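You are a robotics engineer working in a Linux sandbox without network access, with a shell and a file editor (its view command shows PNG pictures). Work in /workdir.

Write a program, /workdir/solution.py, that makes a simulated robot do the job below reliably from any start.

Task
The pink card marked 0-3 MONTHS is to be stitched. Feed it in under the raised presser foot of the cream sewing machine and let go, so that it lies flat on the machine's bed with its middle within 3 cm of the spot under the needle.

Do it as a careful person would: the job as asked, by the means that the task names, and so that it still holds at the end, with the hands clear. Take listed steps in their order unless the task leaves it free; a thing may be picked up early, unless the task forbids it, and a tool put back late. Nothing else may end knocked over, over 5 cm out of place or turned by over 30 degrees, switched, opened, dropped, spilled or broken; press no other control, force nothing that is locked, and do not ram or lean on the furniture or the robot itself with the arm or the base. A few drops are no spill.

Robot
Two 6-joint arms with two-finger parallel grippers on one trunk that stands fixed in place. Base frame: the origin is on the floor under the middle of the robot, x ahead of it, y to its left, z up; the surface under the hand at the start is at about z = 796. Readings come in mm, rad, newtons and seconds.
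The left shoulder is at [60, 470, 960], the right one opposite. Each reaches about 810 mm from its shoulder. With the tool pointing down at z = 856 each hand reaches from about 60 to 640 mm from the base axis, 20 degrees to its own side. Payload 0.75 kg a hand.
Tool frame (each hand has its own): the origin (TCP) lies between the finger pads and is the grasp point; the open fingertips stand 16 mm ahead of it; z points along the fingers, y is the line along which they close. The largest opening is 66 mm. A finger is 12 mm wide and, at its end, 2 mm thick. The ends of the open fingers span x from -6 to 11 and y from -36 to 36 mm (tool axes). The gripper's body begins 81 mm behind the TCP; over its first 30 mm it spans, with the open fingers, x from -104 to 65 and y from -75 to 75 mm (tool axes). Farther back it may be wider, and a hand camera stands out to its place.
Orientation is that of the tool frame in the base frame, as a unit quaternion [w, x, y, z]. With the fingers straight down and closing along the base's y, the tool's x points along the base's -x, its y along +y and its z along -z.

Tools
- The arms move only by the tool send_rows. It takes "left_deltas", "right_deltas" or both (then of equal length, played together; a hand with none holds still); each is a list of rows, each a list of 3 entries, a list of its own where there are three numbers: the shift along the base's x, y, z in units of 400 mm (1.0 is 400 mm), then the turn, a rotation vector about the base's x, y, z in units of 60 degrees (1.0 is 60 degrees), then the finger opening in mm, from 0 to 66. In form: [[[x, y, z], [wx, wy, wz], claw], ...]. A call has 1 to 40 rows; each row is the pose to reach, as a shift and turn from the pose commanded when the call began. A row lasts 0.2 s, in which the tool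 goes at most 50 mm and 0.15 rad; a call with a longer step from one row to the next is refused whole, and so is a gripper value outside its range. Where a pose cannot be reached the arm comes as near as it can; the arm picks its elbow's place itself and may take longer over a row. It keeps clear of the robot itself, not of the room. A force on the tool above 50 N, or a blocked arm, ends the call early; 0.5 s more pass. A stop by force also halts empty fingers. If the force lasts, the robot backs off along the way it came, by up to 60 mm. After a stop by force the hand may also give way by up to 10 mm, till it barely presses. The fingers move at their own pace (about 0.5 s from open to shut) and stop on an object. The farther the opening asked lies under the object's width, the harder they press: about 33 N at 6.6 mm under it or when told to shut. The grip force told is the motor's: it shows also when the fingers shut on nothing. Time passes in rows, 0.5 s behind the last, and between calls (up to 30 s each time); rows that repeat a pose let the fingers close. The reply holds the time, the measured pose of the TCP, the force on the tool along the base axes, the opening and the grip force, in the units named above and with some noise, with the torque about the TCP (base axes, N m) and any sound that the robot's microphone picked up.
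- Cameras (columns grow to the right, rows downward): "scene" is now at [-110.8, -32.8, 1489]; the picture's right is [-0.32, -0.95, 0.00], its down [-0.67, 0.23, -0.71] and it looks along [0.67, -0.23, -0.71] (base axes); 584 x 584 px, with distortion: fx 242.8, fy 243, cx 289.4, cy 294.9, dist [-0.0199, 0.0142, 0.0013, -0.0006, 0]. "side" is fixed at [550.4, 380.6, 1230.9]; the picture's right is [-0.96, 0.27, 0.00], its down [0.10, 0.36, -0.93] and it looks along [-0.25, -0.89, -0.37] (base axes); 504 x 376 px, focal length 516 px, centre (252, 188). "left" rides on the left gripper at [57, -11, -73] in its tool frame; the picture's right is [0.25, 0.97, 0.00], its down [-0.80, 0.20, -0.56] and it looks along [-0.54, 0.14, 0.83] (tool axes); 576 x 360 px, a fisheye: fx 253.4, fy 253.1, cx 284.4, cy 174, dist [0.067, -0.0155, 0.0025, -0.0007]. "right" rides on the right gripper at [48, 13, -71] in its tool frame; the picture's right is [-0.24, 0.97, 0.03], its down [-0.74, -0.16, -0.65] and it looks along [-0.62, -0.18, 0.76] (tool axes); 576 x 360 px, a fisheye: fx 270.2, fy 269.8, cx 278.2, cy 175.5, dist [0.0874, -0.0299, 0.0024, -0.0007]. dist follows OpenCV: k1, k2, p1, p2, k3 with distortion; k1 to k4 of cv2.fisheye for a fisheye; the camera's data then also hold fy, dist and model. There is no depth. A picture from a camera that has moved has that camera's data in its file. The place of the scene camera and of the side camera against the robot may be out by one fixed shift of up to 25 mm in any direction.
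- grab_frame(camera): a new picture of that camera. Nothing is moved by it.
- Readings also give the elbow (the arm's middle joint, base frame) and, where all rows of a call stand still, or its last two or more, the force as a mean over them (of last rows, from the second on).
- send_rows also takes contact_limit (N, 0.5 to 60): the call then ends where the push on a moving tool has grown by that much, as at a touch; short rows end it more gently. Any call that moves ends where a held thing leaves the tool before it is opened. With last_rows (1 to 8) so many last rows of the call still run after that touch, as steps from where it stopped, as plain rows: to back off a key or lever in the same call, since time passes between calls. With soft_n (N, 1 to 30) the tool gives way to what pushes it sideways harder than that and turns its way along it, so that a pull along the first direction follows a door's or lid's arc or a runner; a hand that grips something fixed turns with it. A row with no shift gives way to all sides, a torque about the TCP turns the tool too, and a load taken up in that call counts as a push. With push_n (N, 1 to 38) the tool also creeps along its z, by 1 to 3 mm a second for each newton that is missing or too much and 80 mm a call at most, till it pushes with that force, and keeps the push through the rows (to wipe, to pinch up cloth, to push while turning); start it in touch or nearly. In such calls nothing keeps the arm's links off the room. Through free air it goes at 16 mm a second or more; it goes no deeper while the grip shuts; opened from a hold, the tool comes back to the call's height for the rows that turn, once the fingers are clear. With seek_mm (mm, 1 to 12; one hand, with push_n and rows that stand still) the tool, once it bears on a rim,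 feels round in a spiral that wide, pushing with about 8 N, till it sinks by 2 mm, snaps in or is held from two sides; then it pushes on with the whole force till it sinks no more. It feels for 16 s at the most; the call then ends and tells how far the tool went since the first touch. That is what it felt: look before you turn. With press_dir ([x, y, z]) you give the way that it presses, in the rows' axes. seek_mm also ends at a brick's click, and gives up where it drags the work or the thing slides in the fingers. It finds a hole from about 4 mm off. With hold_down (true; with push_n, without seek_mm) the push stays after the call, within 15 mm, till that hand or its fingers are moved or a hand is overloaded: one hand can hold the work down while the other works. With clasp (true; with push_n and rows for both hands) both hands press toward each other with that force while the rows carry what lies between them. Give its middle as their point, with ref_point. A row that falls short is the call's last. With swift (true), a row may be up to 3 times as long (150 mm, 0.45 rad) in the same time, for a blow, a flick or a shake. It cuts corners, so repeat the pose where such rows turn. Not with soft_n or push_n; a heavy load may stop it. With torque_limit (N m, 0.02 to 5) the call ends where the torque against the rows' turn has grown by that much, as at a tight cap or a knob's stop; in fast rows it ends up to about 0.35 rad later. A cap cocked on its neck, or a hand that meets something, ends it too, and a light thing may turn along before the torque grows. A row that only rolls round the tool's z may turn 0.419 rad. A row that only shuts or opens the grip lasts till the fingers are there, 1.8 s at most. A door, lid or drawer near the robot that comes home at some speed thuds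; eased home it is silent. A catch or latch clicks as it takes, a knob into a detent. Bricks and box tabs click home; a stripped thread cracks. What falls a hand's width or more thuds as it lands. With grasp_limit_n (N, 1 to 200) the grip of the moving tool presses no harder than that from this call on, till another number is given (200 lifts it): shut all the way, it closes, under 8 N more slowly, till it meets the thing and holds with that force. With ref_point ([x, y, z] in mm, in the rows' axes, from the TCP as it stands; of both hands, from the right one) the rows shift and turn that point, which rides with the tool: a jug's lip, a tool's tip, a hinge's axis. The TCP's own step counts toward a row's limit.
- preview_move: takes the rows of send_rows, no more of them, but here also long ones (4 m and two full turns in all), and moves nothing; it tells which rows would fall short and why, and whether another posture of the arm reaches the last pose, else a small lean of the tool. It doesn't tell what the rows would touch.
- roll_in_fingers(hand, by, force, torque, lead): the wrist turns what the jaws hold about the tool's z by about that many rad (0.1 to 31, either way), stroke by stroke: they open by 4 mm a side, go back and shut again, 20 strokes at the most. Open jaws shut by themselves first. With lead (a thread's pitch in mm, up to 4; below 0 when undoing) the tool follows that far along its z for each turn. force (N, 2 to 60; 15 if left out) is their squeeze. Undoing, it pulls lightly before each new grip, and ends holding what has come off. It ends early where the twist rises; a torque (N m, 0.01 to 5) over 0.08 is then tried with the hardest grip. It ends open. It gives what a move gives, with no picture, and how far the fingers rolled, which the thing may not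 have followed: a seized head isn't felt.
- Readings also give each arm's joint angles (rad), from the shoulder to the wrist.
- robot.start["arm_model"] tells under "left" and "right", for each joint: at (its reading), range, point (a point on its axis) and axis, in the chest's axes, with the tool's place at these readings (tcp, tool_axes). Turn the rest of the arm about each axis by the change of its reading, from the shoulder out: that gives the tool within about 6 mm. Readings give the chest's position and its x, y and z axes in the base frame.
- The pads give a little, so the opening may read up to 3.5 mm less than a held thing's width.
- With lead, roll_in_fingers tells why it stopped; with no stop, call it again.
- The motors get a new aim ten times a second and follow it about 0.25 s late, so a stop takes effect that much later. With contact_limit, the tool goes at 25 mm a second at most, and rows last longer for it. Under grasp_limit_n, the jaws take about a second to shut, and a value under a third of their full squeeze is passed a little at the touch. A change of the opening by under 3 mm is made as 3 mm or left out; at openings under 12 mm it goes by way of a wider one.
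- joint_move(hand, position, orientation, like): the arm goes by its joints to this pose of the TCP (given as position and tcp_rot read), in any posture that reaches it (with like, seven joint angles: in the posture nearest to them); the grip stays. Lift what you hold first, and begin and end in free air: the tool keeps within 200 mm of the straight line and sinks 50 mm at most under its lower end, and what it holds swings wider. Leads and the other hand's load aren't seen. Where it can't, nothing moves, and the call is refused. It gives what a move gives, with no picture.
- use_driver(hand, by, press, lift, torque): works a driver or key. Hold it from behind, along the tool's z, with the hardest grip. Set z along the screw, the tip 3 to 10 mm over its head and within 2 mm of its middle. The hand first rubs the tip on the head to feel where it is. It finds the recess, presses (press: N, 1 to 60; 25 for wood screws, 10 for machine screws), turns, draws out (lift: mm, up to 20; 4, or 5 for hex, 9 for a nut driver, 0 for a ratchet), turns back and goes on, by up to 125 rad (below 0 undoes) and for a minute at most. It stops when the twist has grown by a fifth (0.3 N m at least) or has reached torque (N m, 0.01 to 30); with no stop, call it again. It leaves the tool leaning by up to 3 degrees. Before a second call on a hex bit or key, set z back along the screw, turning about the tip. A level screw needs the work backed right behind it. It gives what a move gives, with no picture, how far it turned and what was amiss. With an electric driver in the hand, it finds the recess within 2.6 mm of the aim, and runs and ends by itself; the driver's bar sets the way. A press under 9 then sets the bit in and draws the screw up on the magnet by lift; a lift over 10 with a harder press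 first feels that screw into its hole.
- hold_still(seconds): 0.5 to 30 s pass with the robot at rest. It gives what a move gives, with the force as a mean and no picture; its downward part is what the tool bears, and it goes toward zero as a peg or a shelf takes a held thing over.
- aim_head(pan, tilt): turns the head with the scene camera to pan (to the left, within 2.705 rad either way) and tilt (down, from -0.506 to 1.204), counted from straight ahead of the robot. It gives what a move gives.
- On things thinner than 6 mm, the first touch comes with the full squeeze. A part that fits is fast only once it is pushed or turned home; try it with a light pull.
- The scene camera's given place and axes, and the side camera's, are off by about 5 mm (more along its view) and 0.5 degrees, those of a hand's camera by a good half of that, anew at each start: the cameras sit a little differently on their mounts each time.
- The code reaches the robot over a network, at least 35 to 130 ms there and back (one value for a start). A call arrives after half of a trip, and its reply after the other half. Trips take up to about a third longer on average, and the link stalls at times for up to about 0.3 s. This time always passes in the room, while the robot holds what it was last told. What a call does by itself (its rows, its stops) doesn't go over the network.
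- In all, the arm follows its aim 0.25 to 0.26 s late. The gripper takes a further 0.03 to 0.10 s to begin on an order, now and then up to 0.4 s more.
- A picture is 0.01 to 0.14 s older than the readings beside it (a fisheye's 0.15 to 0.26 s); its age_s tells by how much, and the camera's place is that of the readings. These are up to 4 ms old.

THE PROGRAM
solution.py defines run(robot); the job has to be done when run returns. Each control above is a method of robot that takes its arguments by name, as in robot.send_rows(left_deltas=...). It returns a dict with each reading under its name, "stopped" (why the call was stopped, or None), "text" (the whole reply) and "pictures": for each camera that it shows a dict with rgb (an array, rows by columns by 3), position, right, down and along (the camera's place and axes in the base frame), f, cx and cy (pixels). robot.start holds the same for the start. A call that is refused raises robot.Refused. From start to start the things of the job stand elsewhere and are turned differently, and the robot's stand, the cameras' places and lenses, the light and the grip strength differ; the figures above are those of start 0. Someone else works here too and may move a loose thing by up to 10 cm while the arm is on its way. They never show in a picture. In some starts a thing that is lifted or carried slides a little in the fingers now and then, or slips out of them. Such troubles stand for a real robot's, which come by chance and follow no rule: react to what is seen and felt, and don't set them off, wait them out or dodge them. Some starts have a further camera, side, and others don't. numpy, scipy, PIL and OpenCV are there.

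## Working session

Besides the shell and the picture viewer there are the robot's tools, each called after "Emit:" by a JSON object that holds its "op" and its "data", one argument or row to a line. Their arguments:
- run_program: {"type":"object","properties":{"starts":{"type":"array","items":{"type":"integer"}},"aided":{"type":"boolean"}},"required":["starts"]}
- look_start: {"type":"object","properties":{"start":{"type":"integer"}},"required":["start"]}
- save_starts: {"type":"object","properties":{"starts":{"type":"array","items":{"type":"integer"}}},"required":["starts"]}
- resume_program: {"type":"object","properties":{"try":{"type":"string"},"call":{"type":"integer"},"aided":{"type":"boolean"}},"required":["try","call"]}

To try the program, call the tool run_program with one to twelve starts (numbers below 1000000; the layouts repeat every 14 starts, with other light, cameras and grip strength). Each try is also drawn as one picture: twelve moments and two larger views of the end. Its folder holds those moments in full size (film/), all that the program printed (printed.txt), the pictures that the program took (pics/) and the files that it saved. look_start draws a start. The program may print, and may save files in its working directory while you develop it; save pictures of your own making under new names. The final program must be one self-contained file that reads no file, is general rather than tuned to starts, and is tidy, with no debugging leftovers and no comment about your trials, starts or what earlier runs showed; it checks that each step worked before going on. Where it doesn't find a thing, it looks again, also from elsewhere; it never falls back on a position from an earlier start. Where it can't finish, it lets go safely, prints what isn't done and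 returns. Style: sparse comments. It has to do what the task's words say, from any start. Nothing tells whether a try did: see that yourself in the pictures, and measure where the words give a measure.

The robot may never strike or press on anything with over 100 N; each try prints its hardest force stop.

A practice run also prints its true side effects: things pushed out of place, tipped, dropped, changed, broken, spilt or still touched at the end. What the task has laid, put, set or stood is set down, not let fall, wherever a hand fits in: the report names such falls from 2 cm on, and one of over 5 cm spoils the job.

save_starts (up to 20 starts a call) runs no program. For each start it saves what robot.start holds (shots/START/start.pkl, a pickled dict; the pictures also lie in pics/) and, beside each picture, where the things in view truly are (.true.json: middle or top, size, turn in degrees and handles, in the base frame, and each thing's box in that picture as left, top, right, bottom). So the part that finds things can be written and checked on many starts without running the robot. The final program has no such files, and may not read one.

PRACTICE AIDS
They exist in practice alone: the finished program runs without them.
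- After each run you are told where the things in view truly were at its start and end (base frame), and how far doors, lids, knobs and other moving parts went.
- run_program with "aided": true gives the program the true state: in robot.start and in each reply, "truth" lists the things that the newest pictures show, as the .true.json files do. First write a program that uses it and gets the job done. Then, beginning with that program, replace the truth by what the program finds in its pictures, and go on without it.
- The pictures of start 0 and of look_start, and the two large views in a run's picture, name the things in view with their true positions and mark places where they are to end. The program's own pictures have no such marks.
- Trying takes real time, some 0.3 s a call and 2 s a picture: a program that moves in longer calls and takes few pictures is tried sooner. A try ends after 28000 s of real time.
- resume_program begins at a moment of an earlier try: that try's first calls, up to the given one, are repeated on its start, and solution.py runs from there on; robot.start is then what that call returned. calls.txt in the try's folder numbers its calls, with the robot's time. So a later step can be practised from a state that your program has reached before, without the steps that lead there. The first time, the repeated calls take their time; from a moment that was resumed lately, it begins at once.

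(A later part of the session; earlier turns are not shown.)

Emit:
{"op": "run_program", "data": {
  "starts": [311,312,313,314,315,316,317,318,319,320,321,322],
  "aided": true
}}

```text
start 311: the program ran to its end; ended at 137 s after 81 calls; force stops 0; side effects: none; picture: runs/043_start311/film.png
truly, at the start (base frame, mm): store card middle [375.0, -211.0, 909.0], turned 178.0 degrees; sewing machine bed top [555.0, -430.0, 981.0], turned -92.0 degrees; blue bib middle [467.0, 459.0, 908.0], its own corners [[542.0, 534.0, 908.0], [408.0, 541.0, 908.0], [395.0, 387.0, 908.0], [529.0, 380.0, 909.0]], 100% lying open; sewing machine foot lever middle [541.0, -356.0, 1117.0], turned to 0.1 degrees (shut 0.0, open 50.0); sewing machine sew button middle [513.0, -481.0, 1140.0], slid to -0.0 (shut 0.0, open 3.0); sewing machine needle bar middle [554.0, -409.0, 1053.0], slid to 1.0 (shut 0.0, open 28.0); sewing machine presser foot middle [569.0, -410.0, 1027.0], slid to 0.0 (shut 0.0, open 24.0); yarn winder crank middle [643.0, 492.0, 970.0], turned to -0.0 degrees (shut 0.0, open 360.0); denim patch middle [460.0, 250.0, 909.0], its own corners [[529.0, 310.0, 908.0], [406.0, 315.0, 913.0], [392.0, 193.0, 908.0], [516.0, 187.0, 908.0]], 100% lying open; sewing machine middle [562.0, -535.0, 1071.0], turned -92.0 degrees; sewing machine stitch dial middle [472.0, -670.0, 1075.0], turned to 0.0 degrees (shut 0.0, open 120.0); yarn winder cone middle [744.0, 516.0, 1003.0], turned to -0.0 degrees (shut 0.0, open 360.0); fabric shaver power switch middle [639.0, -210.0, 996.0], slid to -0.0 (shut 0.0, open 15.0); fabric shaver middle [664.0, -196.0, 978.0], turned -61.0 degrees; bag strap middle [738.0, 323.0, 909.0], turned 178.0 degrees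; sewing machine power switch middle [460.0, -699.0, 937.0], slid to -0.0 (shut 0.0, open 15.0)
truly, at the end (base frame, mm): store card middle [548.0, -402.0, 982.0], turned 151.0 degrees; sewing machine bed top [555.0, -430.0, 981.0], turned -92.0 degrees; sewing machine stitch dial middle [472.0, -670.0, 1075.0], turned to 0.0 degrees (shut 0.0, open 120.0); sewing machine sew button middle [513.0, -481.0, 1140.0], slid to -0.0 (shut 0.0, open 3.0); sewing machine power switch middle [460.0, -699.0, 937.0], slid to -0.0 (shut 0.0, open 15.0); sewing machine middle [562.0, -535.0, 1071.0], turned -92.0 degrees; hook rail first hook middle [489.0, 965.0, 1161.0], turned to 0.0 degrees (shut 0.0, open 42.0); sewing machine needle bar middle [554.0, -409.0, 1053.0], slid to 1.3 (shut 0.0, open 28.0); sewing machine foot lever middle [541.0, -356.0, 1117.0], turned to 0.1 degrees (shut 0.0, open 50.0); blue bib middle [467.0, 459.0, 908.0], its own corners [[542.0, 534.0, 908.0], [408.0, 541.0, 908.0], [395.0, 387.0, 908.0], [529.0, 380.0, 909.0]], 100% lying open; hook rail second hook middle [557.0, 927.0, 1145.0], turned to 42.0 degrees (shut 0.0, open 42.0)
truly, parts that move: sewing machine foot lever turns from 0 (shut) to 50 (open) degrees: 0.1 at the start, 0.1 to 0.1 on the way, 0.1 at the end; sewing machine sew button slides from 0 (shut) to 3 (open) mm: -0 at the start, -0 to -0 on the way, -0 at the end; sewing machine needle bar slides from 0 (shut) to 28 (open) mm: 1 at the start, 1 to 1.3 on the way, 1.3 at the end; sewing machine presser foot slides from 0 (shut) to 24 (open) mm: 0 at the start, 0 to 0 on the way, 0 at the end; yarn winder crank turns from 0 (shut) to 360 (open) degrees: -0 at the start, -0 to -0 on the way, -0 at the end; sewing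 machine stitch dial turns from 0 (shut) to 120 (open) degrees: 0 at the start, 0 to 0 on the way, 0 at the end; yarn winder cone turns from 0 (shut) to 360 (open) degrees: -0 at the start, -0 to -0 on the way, -0 at the end; fabric shaver power switch slides from 0 (shut) to 15 (open) mm: -0 at the start, -0 to -0 on the way, -0 at the end
slide take_and_feed Done: the card lies on the bed, its middle 8 mm from the needle.

start 312: the program ran to its end; ended at 146 s after 80 calls; force stops 0; side effects: none; picture: runs/043_start312/film.png
truly, at the start (base frame, mm): store card middle [458.0, 41.0, 804.0], turned -175.0 degrees; sewing machine bed top [584.0, -266.0, 868.0], turned -85.0 degrees; sewing machine sew button middle [553.0, -315.0, 1009.0], slid to -0.0 (shut 0.0, open 3.0); sewing machine foot lever middle [564.0, -202.0, 988.0], turned to 0.1 degrees (shut 0.0, open 50.0); sewing machine needle bar middle [581.0, -248.0, 932.0], slid to 1.0 (shut 0.0, open 25.0); sewing machine presser foot middle [594.0, -246.0, 909.0], slid to 0.0 (shut 0.0, open 21.0); sewing machine middle [602.0, -357.0, 948.0], turned -85.0 degrees; sewing machine stitch dial middle [537.0, -486.0, 951.0], turned to 0.0 degrees (shut 0.0, open 120.0); fabric shaver power switch middle [633.0, -24.0, 881.0], slid to -0.0 (shut 0.0, open 13.0); denim patch middle [427.0, 322.0, 804.0], its own corners [[482.0, 382.0, 804.0], [372.0, 374.0, 807.0], [374.0, 265.0, 804.0], [484.0, 273.0, 804.0]], 100% lying open; bobbin middle [602.0, 120.0, 808.0], turned -156.0 degrees; bobbin middle [611.0, 75.0, 808.0], turned -151.0 degrees; sewing machine hand wheel middle [619.0, -545.0, 1002.0], turned to -0.0 degrees (shut 0.0, open 360.0); sewing machine power switch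 middle [529.0, -513.0, 829.0], slid to -0.0 (shut 0.0, open 13.0); belt punch lever middle [662.0, 253.0, 1019.0], turned to -0.0 degrees (shut 0.0, open 32.0); fabric shaver middle [652.0, -7.0, 865.0], turned -49.0 degrees
truly, at the end (base frame, mm): store card middle [582.0, -243.0, 869.0], turned 135.0 degrees; sewing machine bed top [585.0, -266.0, 868.0], turned -85.0 degrees; sewing machine stitch dial middle [537.0, -486.0, 951.0], turned to 0.0 degrees (shut 0.0, open 120.0)
truly, parts that move: sewing machine sew button slides from 0 (shut) to 3 (open) mm: -0 at the start, -0 to -0 on the way, -0 at the end; sewing machine foot lever turns from 0 (shut) to 50 (open) degrees: 0.1 at the start, 0.1 to 0.1 on the way, 0.1 at the end; sewing machine needle bar slides from 0 (shut) to 25 (open) mm: 1 at the start, 1 to 1.3 on the way, 1.3 at the end; sewing machine presser foot slides from 0 (shut) to 21 (open) mm: 0 at the start, 0 to 0 on the way, 0 at the end; sewing machine stitch dial turns from 0 (shut) to 120 (open) degrees: 0 at the start, 0 to 0 on the way, 0 at the end; fabric shaver power switch slides from 0 (shut) to 13 (open) mm: -0 at the start, -0 to -0 on the way, -0 at the end; sewing machine hand wheel turns from 0 (shut) to 360 (open) degrees: -0 at the start, -0 to -0 on the way, 0 at the end; sewing machine power switch slides from 0 (shut) to 13 (open) mm: -0 at the start, -0 to -0 on the way, -0 at the end
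slide take_and_feed Done: the card lies on the bed, its middle 5 mm from the needle.

start 313: the program ran to its end; ended at 142 s after 78 calls; force stops 0; side effects: none; picture: runs/043_start313/film.png
truly, at the start (base frame, mm): store card middle [493.0, 132.0, 891.0], turned -174.0 degrees; sewing machine bed top [626.0, -104.0, 962.0], turned -84.0 degrees; sewing machine sew button middle [592.0, -160.0, 1120.0], slid to -0.0 (shut 0.0, open 3.0); sewing machine foot lever middle [602.0, -33.0, 1097.0], turned to 0.1 degrees (shut 0.0, open 50.0); sewing machine needle bar middle [622.0, -83.0, 1035.0], slid to 1.0 (shut 0.0, open 28.0); sewing machine presser foot middle [637.0, -82.0, 1009.0], slid to 0.0 (shut 0.0, open 24.0); sewing machine middle [648.0, -206.0, 1052.0], turned -84.0 degrees; bobbin middle [611.0, 358.0, 896.0], turned -154.0 degrees
truly, at the end (base frame, mm): store card middle [620.0, -79.0, 964.0], turned 175.0 degrees; sewing machine bed top [626.0, -104.0, 962.0], turned -84.0 degrees; denim patch middle [436.0, 551.0, 891.0], its own corners [[496.0, 620.0, 891.0], [374.0, 608.0, 895.0], [378.0, 486.0, 891.0], [501.0, 497.0, 891.0]], 100% lying open; blue bib middle [414.0, 758.0, 890.0], its own corners [[477.0, 842.0, 890.0], [344.0, 830.0, 890.0], [353.0, 677.0, 890.0], [485.0, 689.0, 891.0]], 100% lying open
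truly, parts that move: sewing machine sew button slides from 0 (shut) to 3 (open) mm: -0 at the start, -0 to -0 on the way, -0 at the end; sewing machine foot lever turns from 0 (shut) to 50 (open) degrees: 0.1 at the start, 0.1 to 0.1 on the way, 0.1 at the end; sewing machine needle bar slides from 0 (shut) to 28 (open) mm: 1 at the start, 1 to 1.3 on the way, 1.3 at the end; sewing machine presser foot slides from 0 (shut) to 24 (open) mm: 0 at the start, 0 to 0 on the way, 0 at the end; fabric shaver power switch slides from 0 (shut) to 15 (open) mm: -0 at the start, -0 to -0 on the way, -0 at the end; sewing machine stitch dial turns from 0 (shut) to 120 (open) degrees: 0 at the start, 0 to 0 on the way, 0 at the end; sewing machine power switch slides from 0 (shut) to 15 (open) mm: -0 at the start, -0 to -0 on the way, -0 at the end; belt punch ram slides from 0 (shut) to 39 (open) mm: -0 at the start, -0 to -0 on the way, -0 at the end
slide take_and_feed Done: the card lies on the bed, its middle 4 mm from the needle.

start 314: the program ran to its end; ended at 153 s after 97 calls; force stops 0; side effects: none; picture: runs/043_start314/film.png
truly, at the start (base frame, mm): store card middle [375.0, -5.0, 920.0], turned -179.0 degrees; sewing machine bed top [497.0, -168.0, 994.0], turned -89.0 degrees; sewing machine sew button middle [456.0, -222.0, 1158.0], slid to -0.0 (shut 0.0, open 3.0); sewing machine foot lever middle [479.0, -92.0, 1134.0], turned to 0.1 degrees (shut 0.0, open 50.0); sewing machine needle bar middle [495.0, -146.0, 1069.0], slid to 1.0 (shut 0.0, open 29.0); sewing machine presser foot middle [510.0, -146.0, 1042.0], slid to 0.0 (shut 0.0, open 25.0); denim patch middle [362.0, 528.0, 920.0], its own corners [[430.0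, 593.0, 919.0], [303.0, 592.0, 924.0], [296.0, 465.0, 919.0], [424.0, 466.0, 919.0]], 100% lying open; sewing machine middle [510.0, -275.0, 1087.0], turned -89.0 degrees; sewing machine stitch dial middle [425.0, -419.0, 1091.0], turned to 0.0 degrees (shut 0.0, open 120.0); belt punch lever middle [629.0, 429.0, 1170.0], turned to -0.0 degrees (shut 0.0, open 32.0); sewing machine power switch middle [413.0, -450.0, 949.0], slid to -0.0 (shut 0.0, open 15.0); blue bib middle [359.0, 744.0, 919.0], its own corners [[431.0, 825.0, 919.0], [293.0, 825.0, 919.0], [288.0, 666.0, 919.0], [426.0, 666.0, 920.0]], 100% lying open; belt punch ram middle [661.0, 429.0, 1078.0], slid to -0.0 (shut 0.0, open 41.0); bobbin middle [565.0, 263.0, 925.0], turned 167.0 degrees; bag strap middle [645.0, 569.0, 920.0], turned -179.0 degrees; yarn winder crank middle [538.0, 787.0, 983.0], turned to -0.0 degrees (shut 0.0, open 360.0)
truly, at the end (base frame, mm): store card middle [494.0, -140.0, 995.0], turned 153.0 degrees; sewing machine bed top [497.0, -168.0, 994.0], turned -89.0 degrees; sewing machine stitch dial middle [425.0, -419.0, 1091.0], turned to 0.0 degrees (shut 0.0, open 120.0); sewing machine hand wheel middle [514.0, -494.0, 1150.0], turned to 0.0 degrees (shut 0.0, open 360.0); blue bib middle [359.0, 744.0, 919.0], its own corners [[431.0, 825.0, 919.0], [293.0, 825.0, 919.0], [288.0, 666.0, 919.0], [426.0, 666.0, 920.0]], 100% lying open; denim patch middle [362.0, 528.0, 920.0], its own corners [[430.0, 593.0, 919.0], [303.0, 592.0, 924.0], [296.0, 465.0, 919.0], [424.0, 466.0, 919.0]], 100% lying open; sewing machine power switch middle [413.0, -450.0, 949.0], slid to -0.0 (shut 0.0, open 15.0); snap press lever middle [650.0, -672.0, 1170.0], turned to -0.0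 degrees (shut 0.0, open 32.0); yarn winder crank middle [538.0, 787.0, 983.0], turned to -0.0 degrees (shut 0.0, open 360.0)
truly, parts that move: sewing machine sew button slides from 0 (shut) to 3 (open) mm: -0 at the start, -0 to -0 on the way, -0 at the end; sewing machine foot lever turns from 0 (shut) to 50 (open) degrees: 0.1 at the start, 0.1 to 0.1 on the way, 0.1 at the end; sewing machine needle bar slides from 0 (shut) to 29 (open) mm: 1 at the start, 1 to 1.2 on the way, 1.2 at the end; sewing machine presser foot slides from 0 (shut) to 25 (open) mm: 0 at the start, 0 to 0 on the way, 0 at the end; sewing machine stitch dial turns from 0 (shut) to 120 (open) degrees: 0 at the start, 0 to 0 on the way, 0 at the end; belt punch lever turns from 0 (shut) to 32 (open) degrees: -0 at the start, -0 to -0 on the way, -0 at the end; sewing machine power switch slides from 0 (shut) to 15 (open) mm: -0 at the start, -0 to -0 on the way, -0 at the end; belt punch ram slides from 0 (shut) to 41 (open) mm: -0 at the start, -0 to -0 on the way, -0 at the end
slide slide take_and_feed Done: the card lies on the bed, its middle 6 mm from the needle.

start 315: the program ran to its end; ended at 136 s after 79 calls; force stops 0; side effects: none; picture: runs/043_start315/film.png
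truly, at the start (base frame, mm): store card middle [524.0, -55.0, 910.0], turned -178.0 degrees; sewing machine bed top [584.0, -334.0, 983.0], turned -88.0 degrees; blue bib middle [427.0, 560.0, 909.0], its own corners [[497.0, 641.0, 909.0], [361.0, 638.0, 909.0], [359.0, 482.0, 909.0], [495.0, 484.0, 910.0]], 100% lying open; denim patch middle [435.0, 347.0, 910.0], its own corners [[501.0, 413.0, 909.0], [375.0, 409.0, 914.0], [371.0, 284.0, 909.0], [497.0, 287.0, 909.0]], 100% lying open; sewing machine foot lever middle [564.0, -260.0, 1121.0], turned to 0.1 degrees (shut 0.0, open 50.0); yarn winder crank middle [602.0, 606.0, 972.0], turned to -0.0 degrees (shut 0.0, open 360.0); sewing machine sew button middle [545.0, -389.0, 1144.0], slid to -0.0 (shut 0.0, open 3.0); sewing machine needle bar middle [581.0, -313.0, 1057.0], slid to 1.0 (shut 0.0, open 29.0); sewing machine presser foot middle [596.0, -313.0, 1030.0], slid to 0.0 (shut 0.0, open 24.0); belt punch lever middle [700.0, 256.0, 1156.0], turned to -0.0 degrees (shut 0.0, open 32.0); yarn winder cone middle [703.0, 639.0, 1005.0], turned to -0.0 degrees (shut 0.0, open 360.0); bag strap middle [711.0, 442.0, 910.0], turned -178.0 degrees; bag strap middle [713.0, 395.0, 910.0], turned -178.0 degrees; belt punch ram middle [731.0, 257.0, 1065.0], slid to -0.0 (shut 0.0, open 40.0); sewing machine middle [599.0, -440.0, 1075.0], turned -88.0 degrees; sewing machine stitch dial middle [518.0, -584.0, 1078.0], turned to 0.0 degrees (shut 0.0, open 120.0)
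truly, at the end (base frame, mm): store card middle [571.0, -304.0, 984.0], turned 160.0 degrees; sewing machine bed top [584.0, -334.0, 983.0], turned -88.0 degrees; sewing machine stitch dial middle [518.0, -584.0, 1078.0], turned to 0.0 degrees (shut 0.0, open 120.0); blue bib middle [427.0, 560.0, 909.0], its own corners [[497.0, 641.0, 909.0], [361.0, 638.0, 909.0], [359.0, 482.0, 909.0], [495.0, 484.0, 910.0]], 100% lying open; sewing machine power switch middle [507.0, -614.0, 938.0], slid to -0.0 (shut 0.0, open 15.0); sewing machine sew button middle [545.0, -389.0, 1144.0], slid to -0.0 (shut 0.0, open 3.0); sewing machine middle [599.0, -440.0, 1075.0], turned -88.0 degrees
truly, parts that move: sewing machine foot lever turns from 0 (shut) to 50 (open) degrees: 0.1 at the start, 0.1 to 0.1 on the way, 0.1 at the end; yarn winder crank turns from 0 (shut) to 360 (open) degrees: -0 at the start, -0 to -0 on the way, -0 at the end; sewing machine sew button slides from 0 (shut) to 3 (open) mm: -0 at the start, -0 to -0 on the way, -0 at the end; sewing machine needle bar slides from 0 (shut) to 29 (open) mm: 1 at the start, 1 to 1.2 on the way, 1.2 at the end; sewing machine presser foot slides from 0 (shut) to 24 (open) mm: 0 at the start, 0 to 0 on the way, 0 at the end; belt punch lever turns from 0 (shut) to 32 (open) degrees: -0 at the start, -0 to -0 on the way, -0 at the end; yarn winder cone turns from 0 (shut) to 360 (open) degrees: -0 at the start, -0 to -0 on the way, -0 at the end; belt punch ram slides from 0 (shut) to 40 (open) mm: -0 at the start, -0 to -0 on the way, -0 at the end
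slide take_and_feed Done: the card lies on the bed, its middle 12 mm from the needle.

start 316: the program ran to its end; ended at 124 s after 78 calls; force stops 0; side effects: none; picture: runs/043_start316/film.png
truly, at the start (base frame, mm): store card middle [348.0, -34.0, 801.0], turned -179.0 degrees; sewing machine bed top [520.0, -256.0, 865.0], turned -89.0 degrees; sewing machine sew button middle [484.0, -303.0, 1006.0], slid to -0.0 (shut 0.0, open 3.0); sewing machine foot lever middle [504.0, -191.0, 986.0], turned to 0.1 degrees (shut 0.0, open 50.0); sewing machine needle bar middle [518.0, -238.0, 929.0], slid to 1.0 (shut 0.0, open 25.0); sewing machine stitch dial middle [456.0, -473.0, 949.0], turned to 0.0 degrees (shut 0.0, open 120.0); sewing machine middle [530.0, -349.0, 945.0], turned -89.0 degrees; sewing machine presser foot middle [531.0, -238.0, 906.0], slid to 0.0 (shut 0.0, open 21.0); bobbin middle [543.0, 140.0, 805.0], turned 174.0 degrees; sewing machine hand wheel middle [533.0, -538.0, 1000.0], turned to -0.0 degrees (shut 0.0, open 360.0); fabric shaver power switch middle [647.0, 18.0, 879.0], slid to -0.0 (shut 0.0, open 13.0); sewing machine power switch middle [446.0, -499.0, 826.0], slid to -0.0 (shut 0.0, open 13.0); bobbin middle [620.0, 76.0, 805.0], turned 153.0 degrees; fabric shaver middle [663.0, -2.0, 863.0], turned -142.0 degrees; belt punch lever middle [636.0, 256.0, 1016.0], turned to -0.0 degrees (shut 0.0, open 32.0); denim patch middle [407.0, 343.0, 801.0], its own corners [[466.0, 399.0, 801.0], [356.0, 399.0, 805.0], [350.0, 289.0, 801.0], [460.0, 289.0, 801.0]], 100% lying open
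truly, at the end (base frame, mm): store card middle [524.0, -235.0, 866.0], turned 110.0 degrees; sewing machine bed top [520.0, -256.0, 865.0], turned -89.0 degrees; sewing machine hand wheel middle [533.0, -538.0, 1000.0], turned to 0.0 degrees (shut 0.0, open 360.0); sewing machine stitch dial middle [456.0, -473.0, 949.0], turned to 0.0 degrees (shut 0.0, open 120.0)
truly, parts that move: sewing machine sew button slides from 0 (shut) to 3 (open) mm: -0 at the start, -0 to -0 on the way, -0 at the end; sewing machine foot lever turns from 0 (shut) to 50 (open) degrees: 0.1 at the start, 0.1 to 0.1 on the way, 0.1 at the end; sewing machine needle bar slides from 0 (shut) to 25 (open) mm: 1 at the start, 1 to 1.3 on the way, 1.3 at the end; sewing machine stitch dial turns from 0 (shut) to 120 (open) degrees: 0 at the start, 0 to 0 on the way, 0 at the end; sewing machine presser foot slides from 0 (shut) to 21 (open) mm: 0 at the start, 0 to 0 on the way, 0 at the end; sewing machine hand wheel turns from 0 (shut) to 360 (open) degrees: -0 at the start, -0 to -0 on the way, 0 at the end; fabric shaver power switch slides from 0 (shut) to 13 (open) mm: -0 at the start, -0 to -0 on the way, -0 at the end; sewing machine power switch slides from 0 (shut) to 13 (open) mm: -0 at the start, -0 to -0 on the way, -0 at the end
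slide take_and_feed Done: the card lies on the bed, its middle 8 mm from the needle.

start 317: the program ran to its end; ended at 163 s after 99 calls; force stops 0; side effects: none; picture: runs/043_start317/film.png
truly, at the start (base frame, mm): store card middle [581.0, -269.0, 835.0], turned -180.0 degrees; sewing machine bed top [619.0, -474.0, 901.0], turned -90.0 degrees; blue bib middle [510.0, 337.0, 835.0], its own corners [[576.0, 408.0, 835.0], [453.0, 410.0, 835.0], [446.0, 269.0, 835.0], [569.0, 267.0, 836.0]], 100% lying open; sewing machine foot lever middle [603.0, -406.0, 1026.0], turned to 0.1 degrees (shut 0.0, open 50.0); sewing machine sew button middle [582.0, -522.0, 1047.0], slid to -0.0 (shut 0.0, open 3.0); hook rail second hook middle [577.0, 768.0, 1051.0], turned to 42.0 degrees (shut 0.0, open 42.0); yarn winder crank middle [670.0, 373.0, 891.0], turned to -0.0 degrees (shut 0.0, open 360.0); sewing machine needle bar middle [617.0, -455.0, 968.0], slid to 1.0 (shut 0.0, open 26.0); sewing machine presser foot middle [630.0, -455.0, 944.0], slid to 0.0 (shut 0.0, open 22.0); yarn winder cone middle [761.0, 398.0, 921.0], turned to -0.0 degrees (shut 0.0, open 360.0); hook rail third hook middle [640.0, 801.0, 1066.0], turned to 0.0 degrees (shut 0.0, open 42.0); denim patch middle [510.0, 145.0, 835.0], its own corners [[571.0, 202.0, 835.0], [458.0, 204.0, 839.0], [450.0, 91.0, 835.0], [564.0, 89.0, 835.0]], 100% lying open; sewing machine middle [629.0, -570.0, 984.0], turned -90.0 degrees; sewing machine stitch dial middle [551.0, -696.0, 987.0], turned to 0.0 degrees (shut 0.0, open 120.0); fabric shaver power switch middle [662.0, -198.0, 915.0], slid to -0.0 (shut 0.0, open 13.0)
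truly, at the end (base frame, mm): store card middle [618.0, -448.0, 902.0], turned 131.0 degrees; sewing machine bed top [619.0, -474.0, 901.0], turned -90.0 degrees; sewing machine stitch dial middle [551.0, -696.0, 987.0], turned to 0.0 degrees (shut 0.0, open 120.0); sewing machine sew button middle [582.0, -522.0, 1047.0], slid to -0.0 (shut 0.0, open 3.0); hook rail second hook middle [577.0, 768.0, 1051.0], turned to 42.0 degrees (shut 0.0, open 42.0)
truly, parts that move: sewing machine foot lever turns from 0 (shut) to 50 (open) degrees: 0.1 at the start, 0.1 to 0.1 on the way, 0.1 at the end; sewing machine sew button slides from 0 (shut) to 3 (open) mm: -0 at the start, -0 to -0 on the way, -0 at the end; hook rail second hook turns from 0 (shut) to 42 (open) degrees: 42 at the start, 42 to 42 on the way, 42 at the end; yarn winder crank turns from 0 (shut) to 360 (open) degrees: -0 at the start, -0 to -0 on the way, -0 at the end; sewing machine needle bar slides from 0 (shut) to 26 (open) mm: 1 at the start, 1 to 1.4 on the way, 1.4 at the end; sewing machine presser foot slides from 0 (shut) to 22 (open) mm: 0 at the start, 0 to 0 on the way, 0 at the end; yarn winder cone turns from 0 (shut) to 360 (open) degrees: -0 at the start, -0 to -0 on the way, -0 at the end; hook rail third hook turns from 0 (shut) to 42 (open) degrees: 0 at the start, 0 to 0 on the way, 0 at the end
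slide take_and_feed slide Done: the card lies on the bed, its middle 6 mm from the needle.

start 318: the program ran to its end; ended at 123 s after 77 calls; force stops 0; side effects: none; picture: runs/043_start318/film.png
truly, at the start (base frame, mm): store card middle [438.0, -43.0, 933.0], turned 179.0 degrees; sewing machine bed top [500.0, -272.0, 1007.0], turned -91.0 degrees; sewing machine sew button middle [457.0, -325.0, 1171.0], slid to -0.0 (shut 0.0, open 3.0); sewing machine foot lever middle [485.0, -196.0, 1147.0], turned to 0.1 degrees (shut 0.0, open 50.0); sewing machine needle bar middle [499.0, -251.0, 1082.0], slid to 1.0 (shut 0.0, open 29.0); denim patch middle [394.0, 426.0, 933.0], its own corners [[465.0, 488.0, 933.0], [338.0, 492.0, 938.0], [326.0, 366.0, 933.0], [453.0, 361.0, 933.0]], 100% lying open; sewing machine presser foot middle [514.0, -251.0, 1055.0], slid to 0.0 (shut 0.0, open 25.0); blue bib middle [400.0, 641.0, 933.0], its own corners [[475.0, 718.0, 933.0], [338.0, 724.0, 933.0], [326.0, 566.0, 933.0], [463.0, 560.0, 934.0]], 100% lying open; sewing machine middle [509.0, -380.0, 1100.0], turned -91.0 degrees; sewing machine stitch dial middle [418.0, -520.0, 1104.0], turned to 0.0 degrees (shut 0.0, open 120.0); yarn winder crank middle [580.0, 676.0, 997.0], turned to -0.0 degrees (shut 0.0, open 360.0); belt punch lever middle [656.0, 316.0, 1183.0], turned to -0.0 degrees (shut 0.0, open 32.0); sewing machine power switch middle [405.0, -550.0, 962.0], slid to -0.0 (shut 0.0, open 15.0); belt punch ram middle [688.0, 315.0, 1091.0], slid to -0.0 (shut 0.0, open 41.0); fabric shaver power switch middle [585.0, 39.0, 1024.0], slid to -0.0 (shut 0.0, open 15.0); bag strap middle [678.0, 455.0, 934.0], turned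 179.0 degrees
truly, at the end (base frame, mm): store card middle [500.0, -250.0, 1009.0], turned 146.0 degrees; sewing machine bed top [500.0, -272.0, 1007.0], turned -91.0 degrees; sewing machine stitch dial middle [418.0, -520.0, 1104.0], turned to 0.0 degrees (shut 0.0, open 120.0); sewing machine power switch middle [405.0, -550.0, 962.0], slid to -0.0 (shut 0.0, open 15.0); blue bib middle [400.0, 641.0, 933.0], its own corners [[475.0, 718.0, 933.0], [338.0, 724.0, 933.0], [326.0, 566.0, 933.0], [463.0, 560.0, 934.0]], 100% lying open; sewing machine sew button middle [457.0, -325.0, 1171.0], slid to -0.0 (shut 0.0, open 3.0); sewing machine middle [509.0, -380.0, 1100.0], turned -91.0 degrees; denim patch middle [394.0, 426.0, 933.0], its own corners [[465.0, 488.0, 933.0], [338.0, 492.0, 938.0], [326.0, 366.0, 933.0], [453.0, 361.0, 933.0]], 100% lying open; yarn winder crank middle [580.0, 676.0, 997.0], turned to -0.0 degrees (shut 0.0, open 360.0); snap press lever middle [631.0, -781.0, 1183.0], turned to -0.0 degrees (shut 0.0, open 32.0)
truly, parts that move: sewing machine sew button slides from 0 (shut) to 3 (open) mm: -0 at the start, -0 to -0 on the way, -0 at the end; sewing machine foot lever turns from 0 (shut) to 50 (open) degrees: 0.1 at the start, 0.1 to 0.1 on the way, 0.1 at the end; sewing machine needle bar slides from 0 (shut) to 29 (open) mm: 1 at the start, 1 to 1.3 on the way, 1.3 at the end; sewing machine presser foot slides from 0 (shut) to 25 (open) mm: 0 at the start, 0 to 0 on the way, 0 at the end; sewing machine stitch dial turns from 0 (shut) to 120 (open) degrees: 0 at the start, 0 to 0 on the way, 0 at the end; yarn winder crank turns from 0 (shut) to 360 (open) degrees: -0 at the start, -0 to -0 on the way, -0 at the end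; belt punch lever turns from 0 (shut) to 32 (open) degrees: -0 at the start, -0 to -0 on the way, -0 at the end; sewing machine power switch slides from 0 (shut) to 15 (open) mm: -0 at the start, -0 to -0 on the way, -0 at the end
slide take_and_feed Done: the card lies on the bed, its middle 3 mm from the needle.

start 319: the program ran to its end; ended at 117 s after 73 calls; force stops 0; side effects: none; picture: runs/043_start319/film.png
truly, at the start (base frame, mm): store card middle [568.0, -347.0, 925.0], turned -174.0 degrees; sewing machine bed top [632.0, -616.0, 999.0], turned -84.0 degrees; blue bib middle [422.0, 276.0, 925.0], its own corners [[487.0, 362.0, 925.0], [351.0, 352.0, 925.0], [358.0, 194.0, 925.0], [495.0, 204.0, 926.0]], 100% lying open; hook rail second hook middle [449.0, 764.0, 1167.0], turned to 42.0 degrees (shut 0.0, open 42.0); hook rail first hook middle [375.0, 793.0, 1183.0], turned to 0.0 degrees (shut 0.0, open 42.0); sewing machine foot lever middle [608.0, -542.0, 1138.0], turned to 0.1 degrees (shut 0.0, open 50.0); yarn winder crank middle [596.0, 333.0, 988.0], turned to -0.0 degrees (shut 0.0, open 360.0); sewing machine needle bar middle [628.0, -594.0, 1074.0], slid to 1.0 (shut 0.0, open 29.0); hook rail third hook middle [516.0, 807.0, 1183.0], turned to 0.0 degrees (shut 0.0, open 42.0); sewing machine sew button middle [596.0, -673.0, 1162.0], slid to -0.0 (shut 0.0, open 3.0); fabric shaver power switch middle [669.0, -266.0, 1015.0], slid to -0.0 (shut 0.0, open 15.0); sewing machine presser foot middle [643.0, -593.0, 1047.0], slid to 0.0 (shut 0.0, open 25.0); yarn winder cone middle [695.0, 372.0, 1022.0], turned to -0.0 degrees (shut 0.0, open 360.0); fabric shaver middle [692.0, -284.0, 996.0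], turned -127.0 degrees; hook rail middle hook middle [586.0, 814.0, 1183.0], turned to 0.0 degrees (shut 0.0, open 42.0)
truly, at the end (base frame, mm): store card middle [634.0, -590.0, 1000.0], turned 177.0 degrees; sewing machine bed top [632.0, -616.0, 999.0], turned -84.0 degrees; hook rail first hook middle [375.0, 793.0, 1183.0], turned to 0.0 degrees (shut 0.0, open 42.0); hook rail second hook middle [449.0, 764.0, 1167.0], turned to 42.0 degrees (shut 0.0, open 42.0); hook rail third hook middle [516.0, 807.0, 1183.0], turned to 0.0 degrees (shut 0.0, open 42.0); sewing machine sew button middle [596.0, -673.0, 1162.0], slid to -0.0 (shut 0.0, open 3.0); sewing machine foot lever middle [608.0, -542.0, 1138.0], turned to 0.1 degrees (shut 0.0, open 50.0); hook rail middle hook middle [586.0, 814.0, 1183.0], turned to 0.0 degrees (shut 0.0, open 42.0); sewing machine needle bar middle [628.0, -594.0, 1073.0], slid to 1.3 (shut 0.0, open 29.0); sewing machine stitch dial middle [581.0, -871.0, 1095.0], turned to 0.0 degrees (shut 0.0, open 120.0)
truly, parts that move: hook rail second hook turns from 0 (shut) to 42 (open) degrees: 42 at the start, 42 to 42 on the way, 42 at the end; hook rail first hook turns from 0 (shut) to 42 (open) degrees: 0 at the start, 0 to 0 on the way, 0 at the end; sewing machine foot lever turns from 0 (shut) to 50 (open) degrees: 0.1 at the start, 0.1 to 0.1 on the way, 0.1 at the end; yarn winder crank turns from 0 (shut) to 360 (open) degrees: -0 at the start, -0 to -0 on the way, -0 at the end; sewing machine needle bar slides from 0 (shut) to 29 (open) mm: 1 at the start, 1 to 1.3 on the way, 1.3 at the end; hook rail third hook turns from 0 (shut) to 42 (open) degrees: 0 at the start, 0 to 0 on the way, 0 at the end; sewing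 machine sew button slides from 0 (shut) to 3 (open) mm: -0 at the start, -0 to -0 on the way, -0 at the end; fabric shaver power switch slides from 0 (shut) to 15 (open) mm: -0 at the start, -0 to -0 on the way, -0 at the end
slide take_and_feed Done: the card lies on the bed, its middle 7 mm from the needle.

start 320: the program ran to its end; ended at 170 s after 103 calls; force stops 0; side effects: none; picture: runs/043_start320/film.png
truly, at the start (base frame, mm): store card middle [354.0, -24.0, 833.0], turned -178.0 degrees; sewing machine bed top [538.0, -216.0, 898.0], turned -88.0 degrees; sewing machine sew button middle [503.0, -265.0, 1044.0], slid to -0.0 (shut 0.0, open 3.0); sewing machine foot lever middle [520.0, -149.0, 1023.0], turned to 0.1 degrees (shut 0.0, open 50.0); sewing machine needle bar middle [536.0, -197.0, 965.0], slid to 1.0 (shut 0.0, open 26.0); sewing machine presser foot middle [549.0, -196.0, 941.0], slid to 0.0 (shut 0.0, open 22.0); sewing machine stitch dial middle [479.0, -441.0, 985.0], turned to 0.0 degrees (shut 0.0, open 120.0); sewing machine middle [552.0, -311.0, 981.0], turned -88.0 degrees; bobbin middle [571.0, 151.0, 837.0], turned 139.0 degrees; fabric shaver power switch middle [652.0, 66.0, 913.0], slid to -0.0 (shut 0.0, open 13.0); bobbin middle [626.0, 126.0, 837.0], turned -127.0 degrees; sewing machine power switch middle [469.0, -468.0, 858.0], slid to -0.0 (shut 0.0, open 13.0); denim patch middle [406.0, 399.0, 833.0], its own corners [[465.0, 458.0, 832.0], [351.0, 455.0, 836.0], [348.0, 342.0, 832.0], [461.0, 345.0, 832.0]], 100% lying open; fabric shaver middle [675.0, 54.0, 896.0], turned -118.0 degrees; belt punch lever middle [644.0, 316.0, 1055.0], turned to -0.0 degrees (shut 0.0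, open 32.0)
truly, at the end (base frame, mm): store card middle [522.0, -188.0, 900.0], turned 122.0 degrees; sewing machine bed top [538.0, -216.0, 898.0], turned -88.0 degrees; sewing machine stitch dial middle [479.0, -441.0, 985.0], turned to 0.0 degrees (shut 0.0, open 120.0); sewing machine hand wheel middle [559.0, -506.0, 1037.0], turned to 0.0 degrees (shut 0.0, open 360.0); blue bib middle [398.0, 591.0, 832.0], its own corners [[462.0, 664.0, 832.0], [339.0, 662.0, 832.0], [337.0, 521.0, 832.0], [460.0, 523.0, 833.0]], 100% lying open
truly, parts that move: sewing machine sew button slides from 0 (shut) to 3 (open) mm: -0 at the start, -0 to -0 on the way, -0 at the end; sewing machine foot lever turns from 0 (shut) to 50 (open) degrees: 0.1 at the start, 0.1 to 0.1 on the way, 0.1 at the end; sewing machine needle bar slides from 0 (shut) to 26 (open) mm: 1 at the start, 1 to 1.4 on the way, 1.3 at the end; sewing machine presser foot slides from 0 (shut) to 22 (open) mm: 0 at the start, 0 to 0 on the way, 0 at the end; sewing machine stitch dial turns from 0 (shut) to 120 (open) degrees: 0 at the start, 0 to 0 on the way, 0 at the end; fabric shaver power switch slides from 0 (shut) to 13 (open) mm: -0 at the start, -0 to -0 on the way, -0 at the end; sewing machine power switch slides from 0 (shut) to 13 (open) mm: -0 at the start, -0 to -0 on the way, -0 at the end; belt punch lever turns from 0 (shut) to 32 (open) degrees: -0 at the start, -0 to -0 on the way, -0 at the end
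slide take_and_feed slide Done: the card lies on the bed, its middle 15 mm from the needle.

start 321: the program ran to its end; ended at 205 s after 101 calls; force stops 0; side effects: none; picture: runs/043_start321/film.png
truly, at the start (base frame, mm): store card middle [657.0, -218.0, 812.0], turned 180.0 degrees; sewing machine bed top [719.0, -468.0, 877.0], turned -90.0 degrees; denim patch middle [615.0, 146.0, 812.0], its own corners [[676.0, 201.0, 812.0], [564.0, 204.0, 815.0], [555.0, 92.0, 812.0], [668.0, 90.0, 812.0]], 100% lying open
truly, at the end (base frame, mm): store card middle [709.0, -440.0, 878.0], turned 156.0 degrees; sewing machine bed top [719.0, -468.0, 877.0], turned -90.0 degrees
truly, parts that move: sewing machine foot lever turns from 0 (shut) to 50 (open) degrees: 0.1 at the start, 0.1 to 0.1 on the way, 0.1 at the end; sewing machine needle bar slides from 0 (shut) to 26 (open) mm: 1 at the start, 1 to 1.2 on the way, 1.2 at the end; sewing machine presser foot slides from 0 (shut) to 22 (open) mm: 0 at the start, 0 to 0 on the way, 0 at the end; sewing machine sew button slides from 0 (shut) to 3 (open) mm: -0 at the start, -0 to -0 on the way, -0 at the end; fabric shaver power switch slides from 0 (shut) to 13 (open) mm: -0 at the start, -0 to -0 on the way, -0 at the end; sewing machine stitch dial turns from 0 (shut) to 120 (open) degrees: 0 at the start, 0 to 0 on the way, 0 at the end; belt punch ram slides from 0 (shut) to 36 (open) mm: -0 at the start, -0 to -0 on the way, -0 at the end; belt punch lever turns from 0 (shut) to 32 (open) degrees: -0 at the start, -0 to -0 on the way, -0 at the end
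slide slide Setback: the hand's camera does not show the card. slide take_and_feed Done: the card lies on the bed, its middle 11 mm from the needle.

start 322: the program ran to its end; ended at 171 s after 98 calls; force stops 0; side effects: none; picture: runs/043_start322/film.png
truly, at the start (base frame, mm): store card middle [335.0, -176.0, 797.0], turned 177.0 degrees; sewing machine bed top [500.0, -446.0, 861.0], turned -93.0 degrees; sewing machine foot lever middle [488.0, -380.0, 982.0], turned to 0.1 degrees (shut 0.0, open 50.0); blue bib middle [432.0, 346.0, 797.0], its own corners [[500.0, 411.0, 797.0], [381.0, 420.0, 797.0], [367.0, 283.0, 797.0], [486.0, 275.0, 798.0]], 100% lying open; yarn winder crank middle [589.0, 373.0, 852.0], turned to -0.0 degrees (shut 0.0, open 360.0); hook rail first hook middle [458.0, 795.0, 1021.0], turned to 0.0 degrees (shut 0.0, open 42.0); yarn winder cone middle [679.0, 394.0, 881.0], turned to -0.0 degrees (shut 0.0, open 360.0); sewing machine presser foot middle [512.0, -428.0, 903.0], slid to 0.0 (shut 0.0, open 21.0); hook rail third hook middle [581.0, 789.0, 1021.0], turned to 0.0 degrees (shut 0.0, open 42.0); denim patch middle [423.0, 160.0, 797.0], its own corners [[486.0, 212.0, 797.0], [376.0, 219.0, 801.0], [362.0, 110.0, 797.0], [473.0, 103.0, 797.0]], 100% lying open; hook rail middle hook middle [642.0, 787.0, 1021.0], turned to 0.0 degrees (shut 0.0, open 42.0); sewing machine middle [505.0, -539.0, 942.0], turned -93.0 degrees; fabric shaver power switch middle [571.0, -174.0, 875.0], slid to -0.0 (shut 0.0, open 13.0); sewing machine stitch dial middle [423.0, -658.0, 945.0], turned to 0.0 degrees (shut 0.0, open 120.0); bag strap middle [671.0, 222.0, 798.0], turned 177.0 degrees
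truly, at the end (base frame, mm): store card middle [491.0, -413.0, 863.0], turned 116.0 degrees; sewing machine bed top [500.0, -446.0, 861.0], turned -93.0 degrees; sewing machine stitch dial middle [423.0, -658.0, 945.0], turned to 0.0 degrees (shut 0.0, open 120.0); hook rail first hook middle [458.0, 795.0, 1021.0], turned to 0.0 degrees (shut 0.0, open 42.0); sewing machine sew button middle [461.0, -491.0, 1003.0], slid to -0.0 (shut 0.0, open 3.0); sewing machine hand wheel middle [496.0, -728.0, 996.0], turned to -0.0 degrees (shut 0.0, open 360.0); sewing machine middle [505.0, -539.0, 942.0], turned -93.0 degrees; sewing machine foot lever middle [488.0, -380.0, 982.0], turned to 0.1 degrees (shut 0.0, open 50.0); hook rail third hook middle [581.0, 789.0, 1021.0], turned to 0.0 degrees (shut 0.0, open 42.0); sewing machine power switch middle [411.0, -684.0, 822.0], slid to -0.0 (shut 0.0, open 13.0)
truly, parts that move: sewing machine foot lever turns from 0 (shut) to 50 (open) degrees: 0.1 at the start, 0.1 to 0.1 on the way, 0.1 at the end; yarn winder crank turns from 0 (shut) to 360 (open) degrees: -0 at the start, -0 to -0 on the way, -0 at the end; hook rail first hook turns from 0 (shut) to 42 (open) degrees: 0 at the start, 0 to 0 on the way, 0 at the end; yarn winder cone turns from 0 (shut) to 360 (open) degrees: -0 at the start, -0 to -0 on the way, -0 at the end; sewing machine presser foot slides from 0 (shut) to 21 (open) mm: 0 at the start, 0 to 0 on the way, 0 at the end; hook rail third hook turns from 0 (shut) to 42 (open) degrees: 0 at the start, 0 to 0 on the way, 0 at the end; hook rail middle hook turns from 0 (shut) to 42 (open) degrees: 0 at the start, 0 to 0 on the way, 0 at the end; fabric shaver power switch slides from 0 (shut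) to 13 (open) mm: -0 at the start, -0 to -0 on the way, -0 at the end
slide slide take_and_feed Done: the card lies on the bed, its middle 16 mm from the needle.
```

```bash
cd /workdir/dev; cat mk.sh; ./mk.sh final; wc /workdir/solution.py; grep -n -i -E "truth|trial|debug|pickle|open\(|start [0-9]|imwrite|save" /workdir/solution.py; awk 'length>120' /workdir/solution.py | wc -l; python -m pyflakes /workdir/solution.py
```

```text
#!/bin/sh
cd /workdir/dev
cat p1_view.py p2_find.py p3_arm.py p4_plan.py p5_job.py > core.py
if [ "$1" = final ]; then cp core.py ../solution.py; else cat core.py tail.py | sed "s/FILM_CAMS/\"$1\".split()/" > ../solution.py; fi
python -c "import sys; sys.path.insert(0,'/workdir'); import solution" && wc -l ../solution.py
1457 ../solution.py
 1457  8988 73881 /workdir/solution.py
0
python3.13: No module named pyflakes
```

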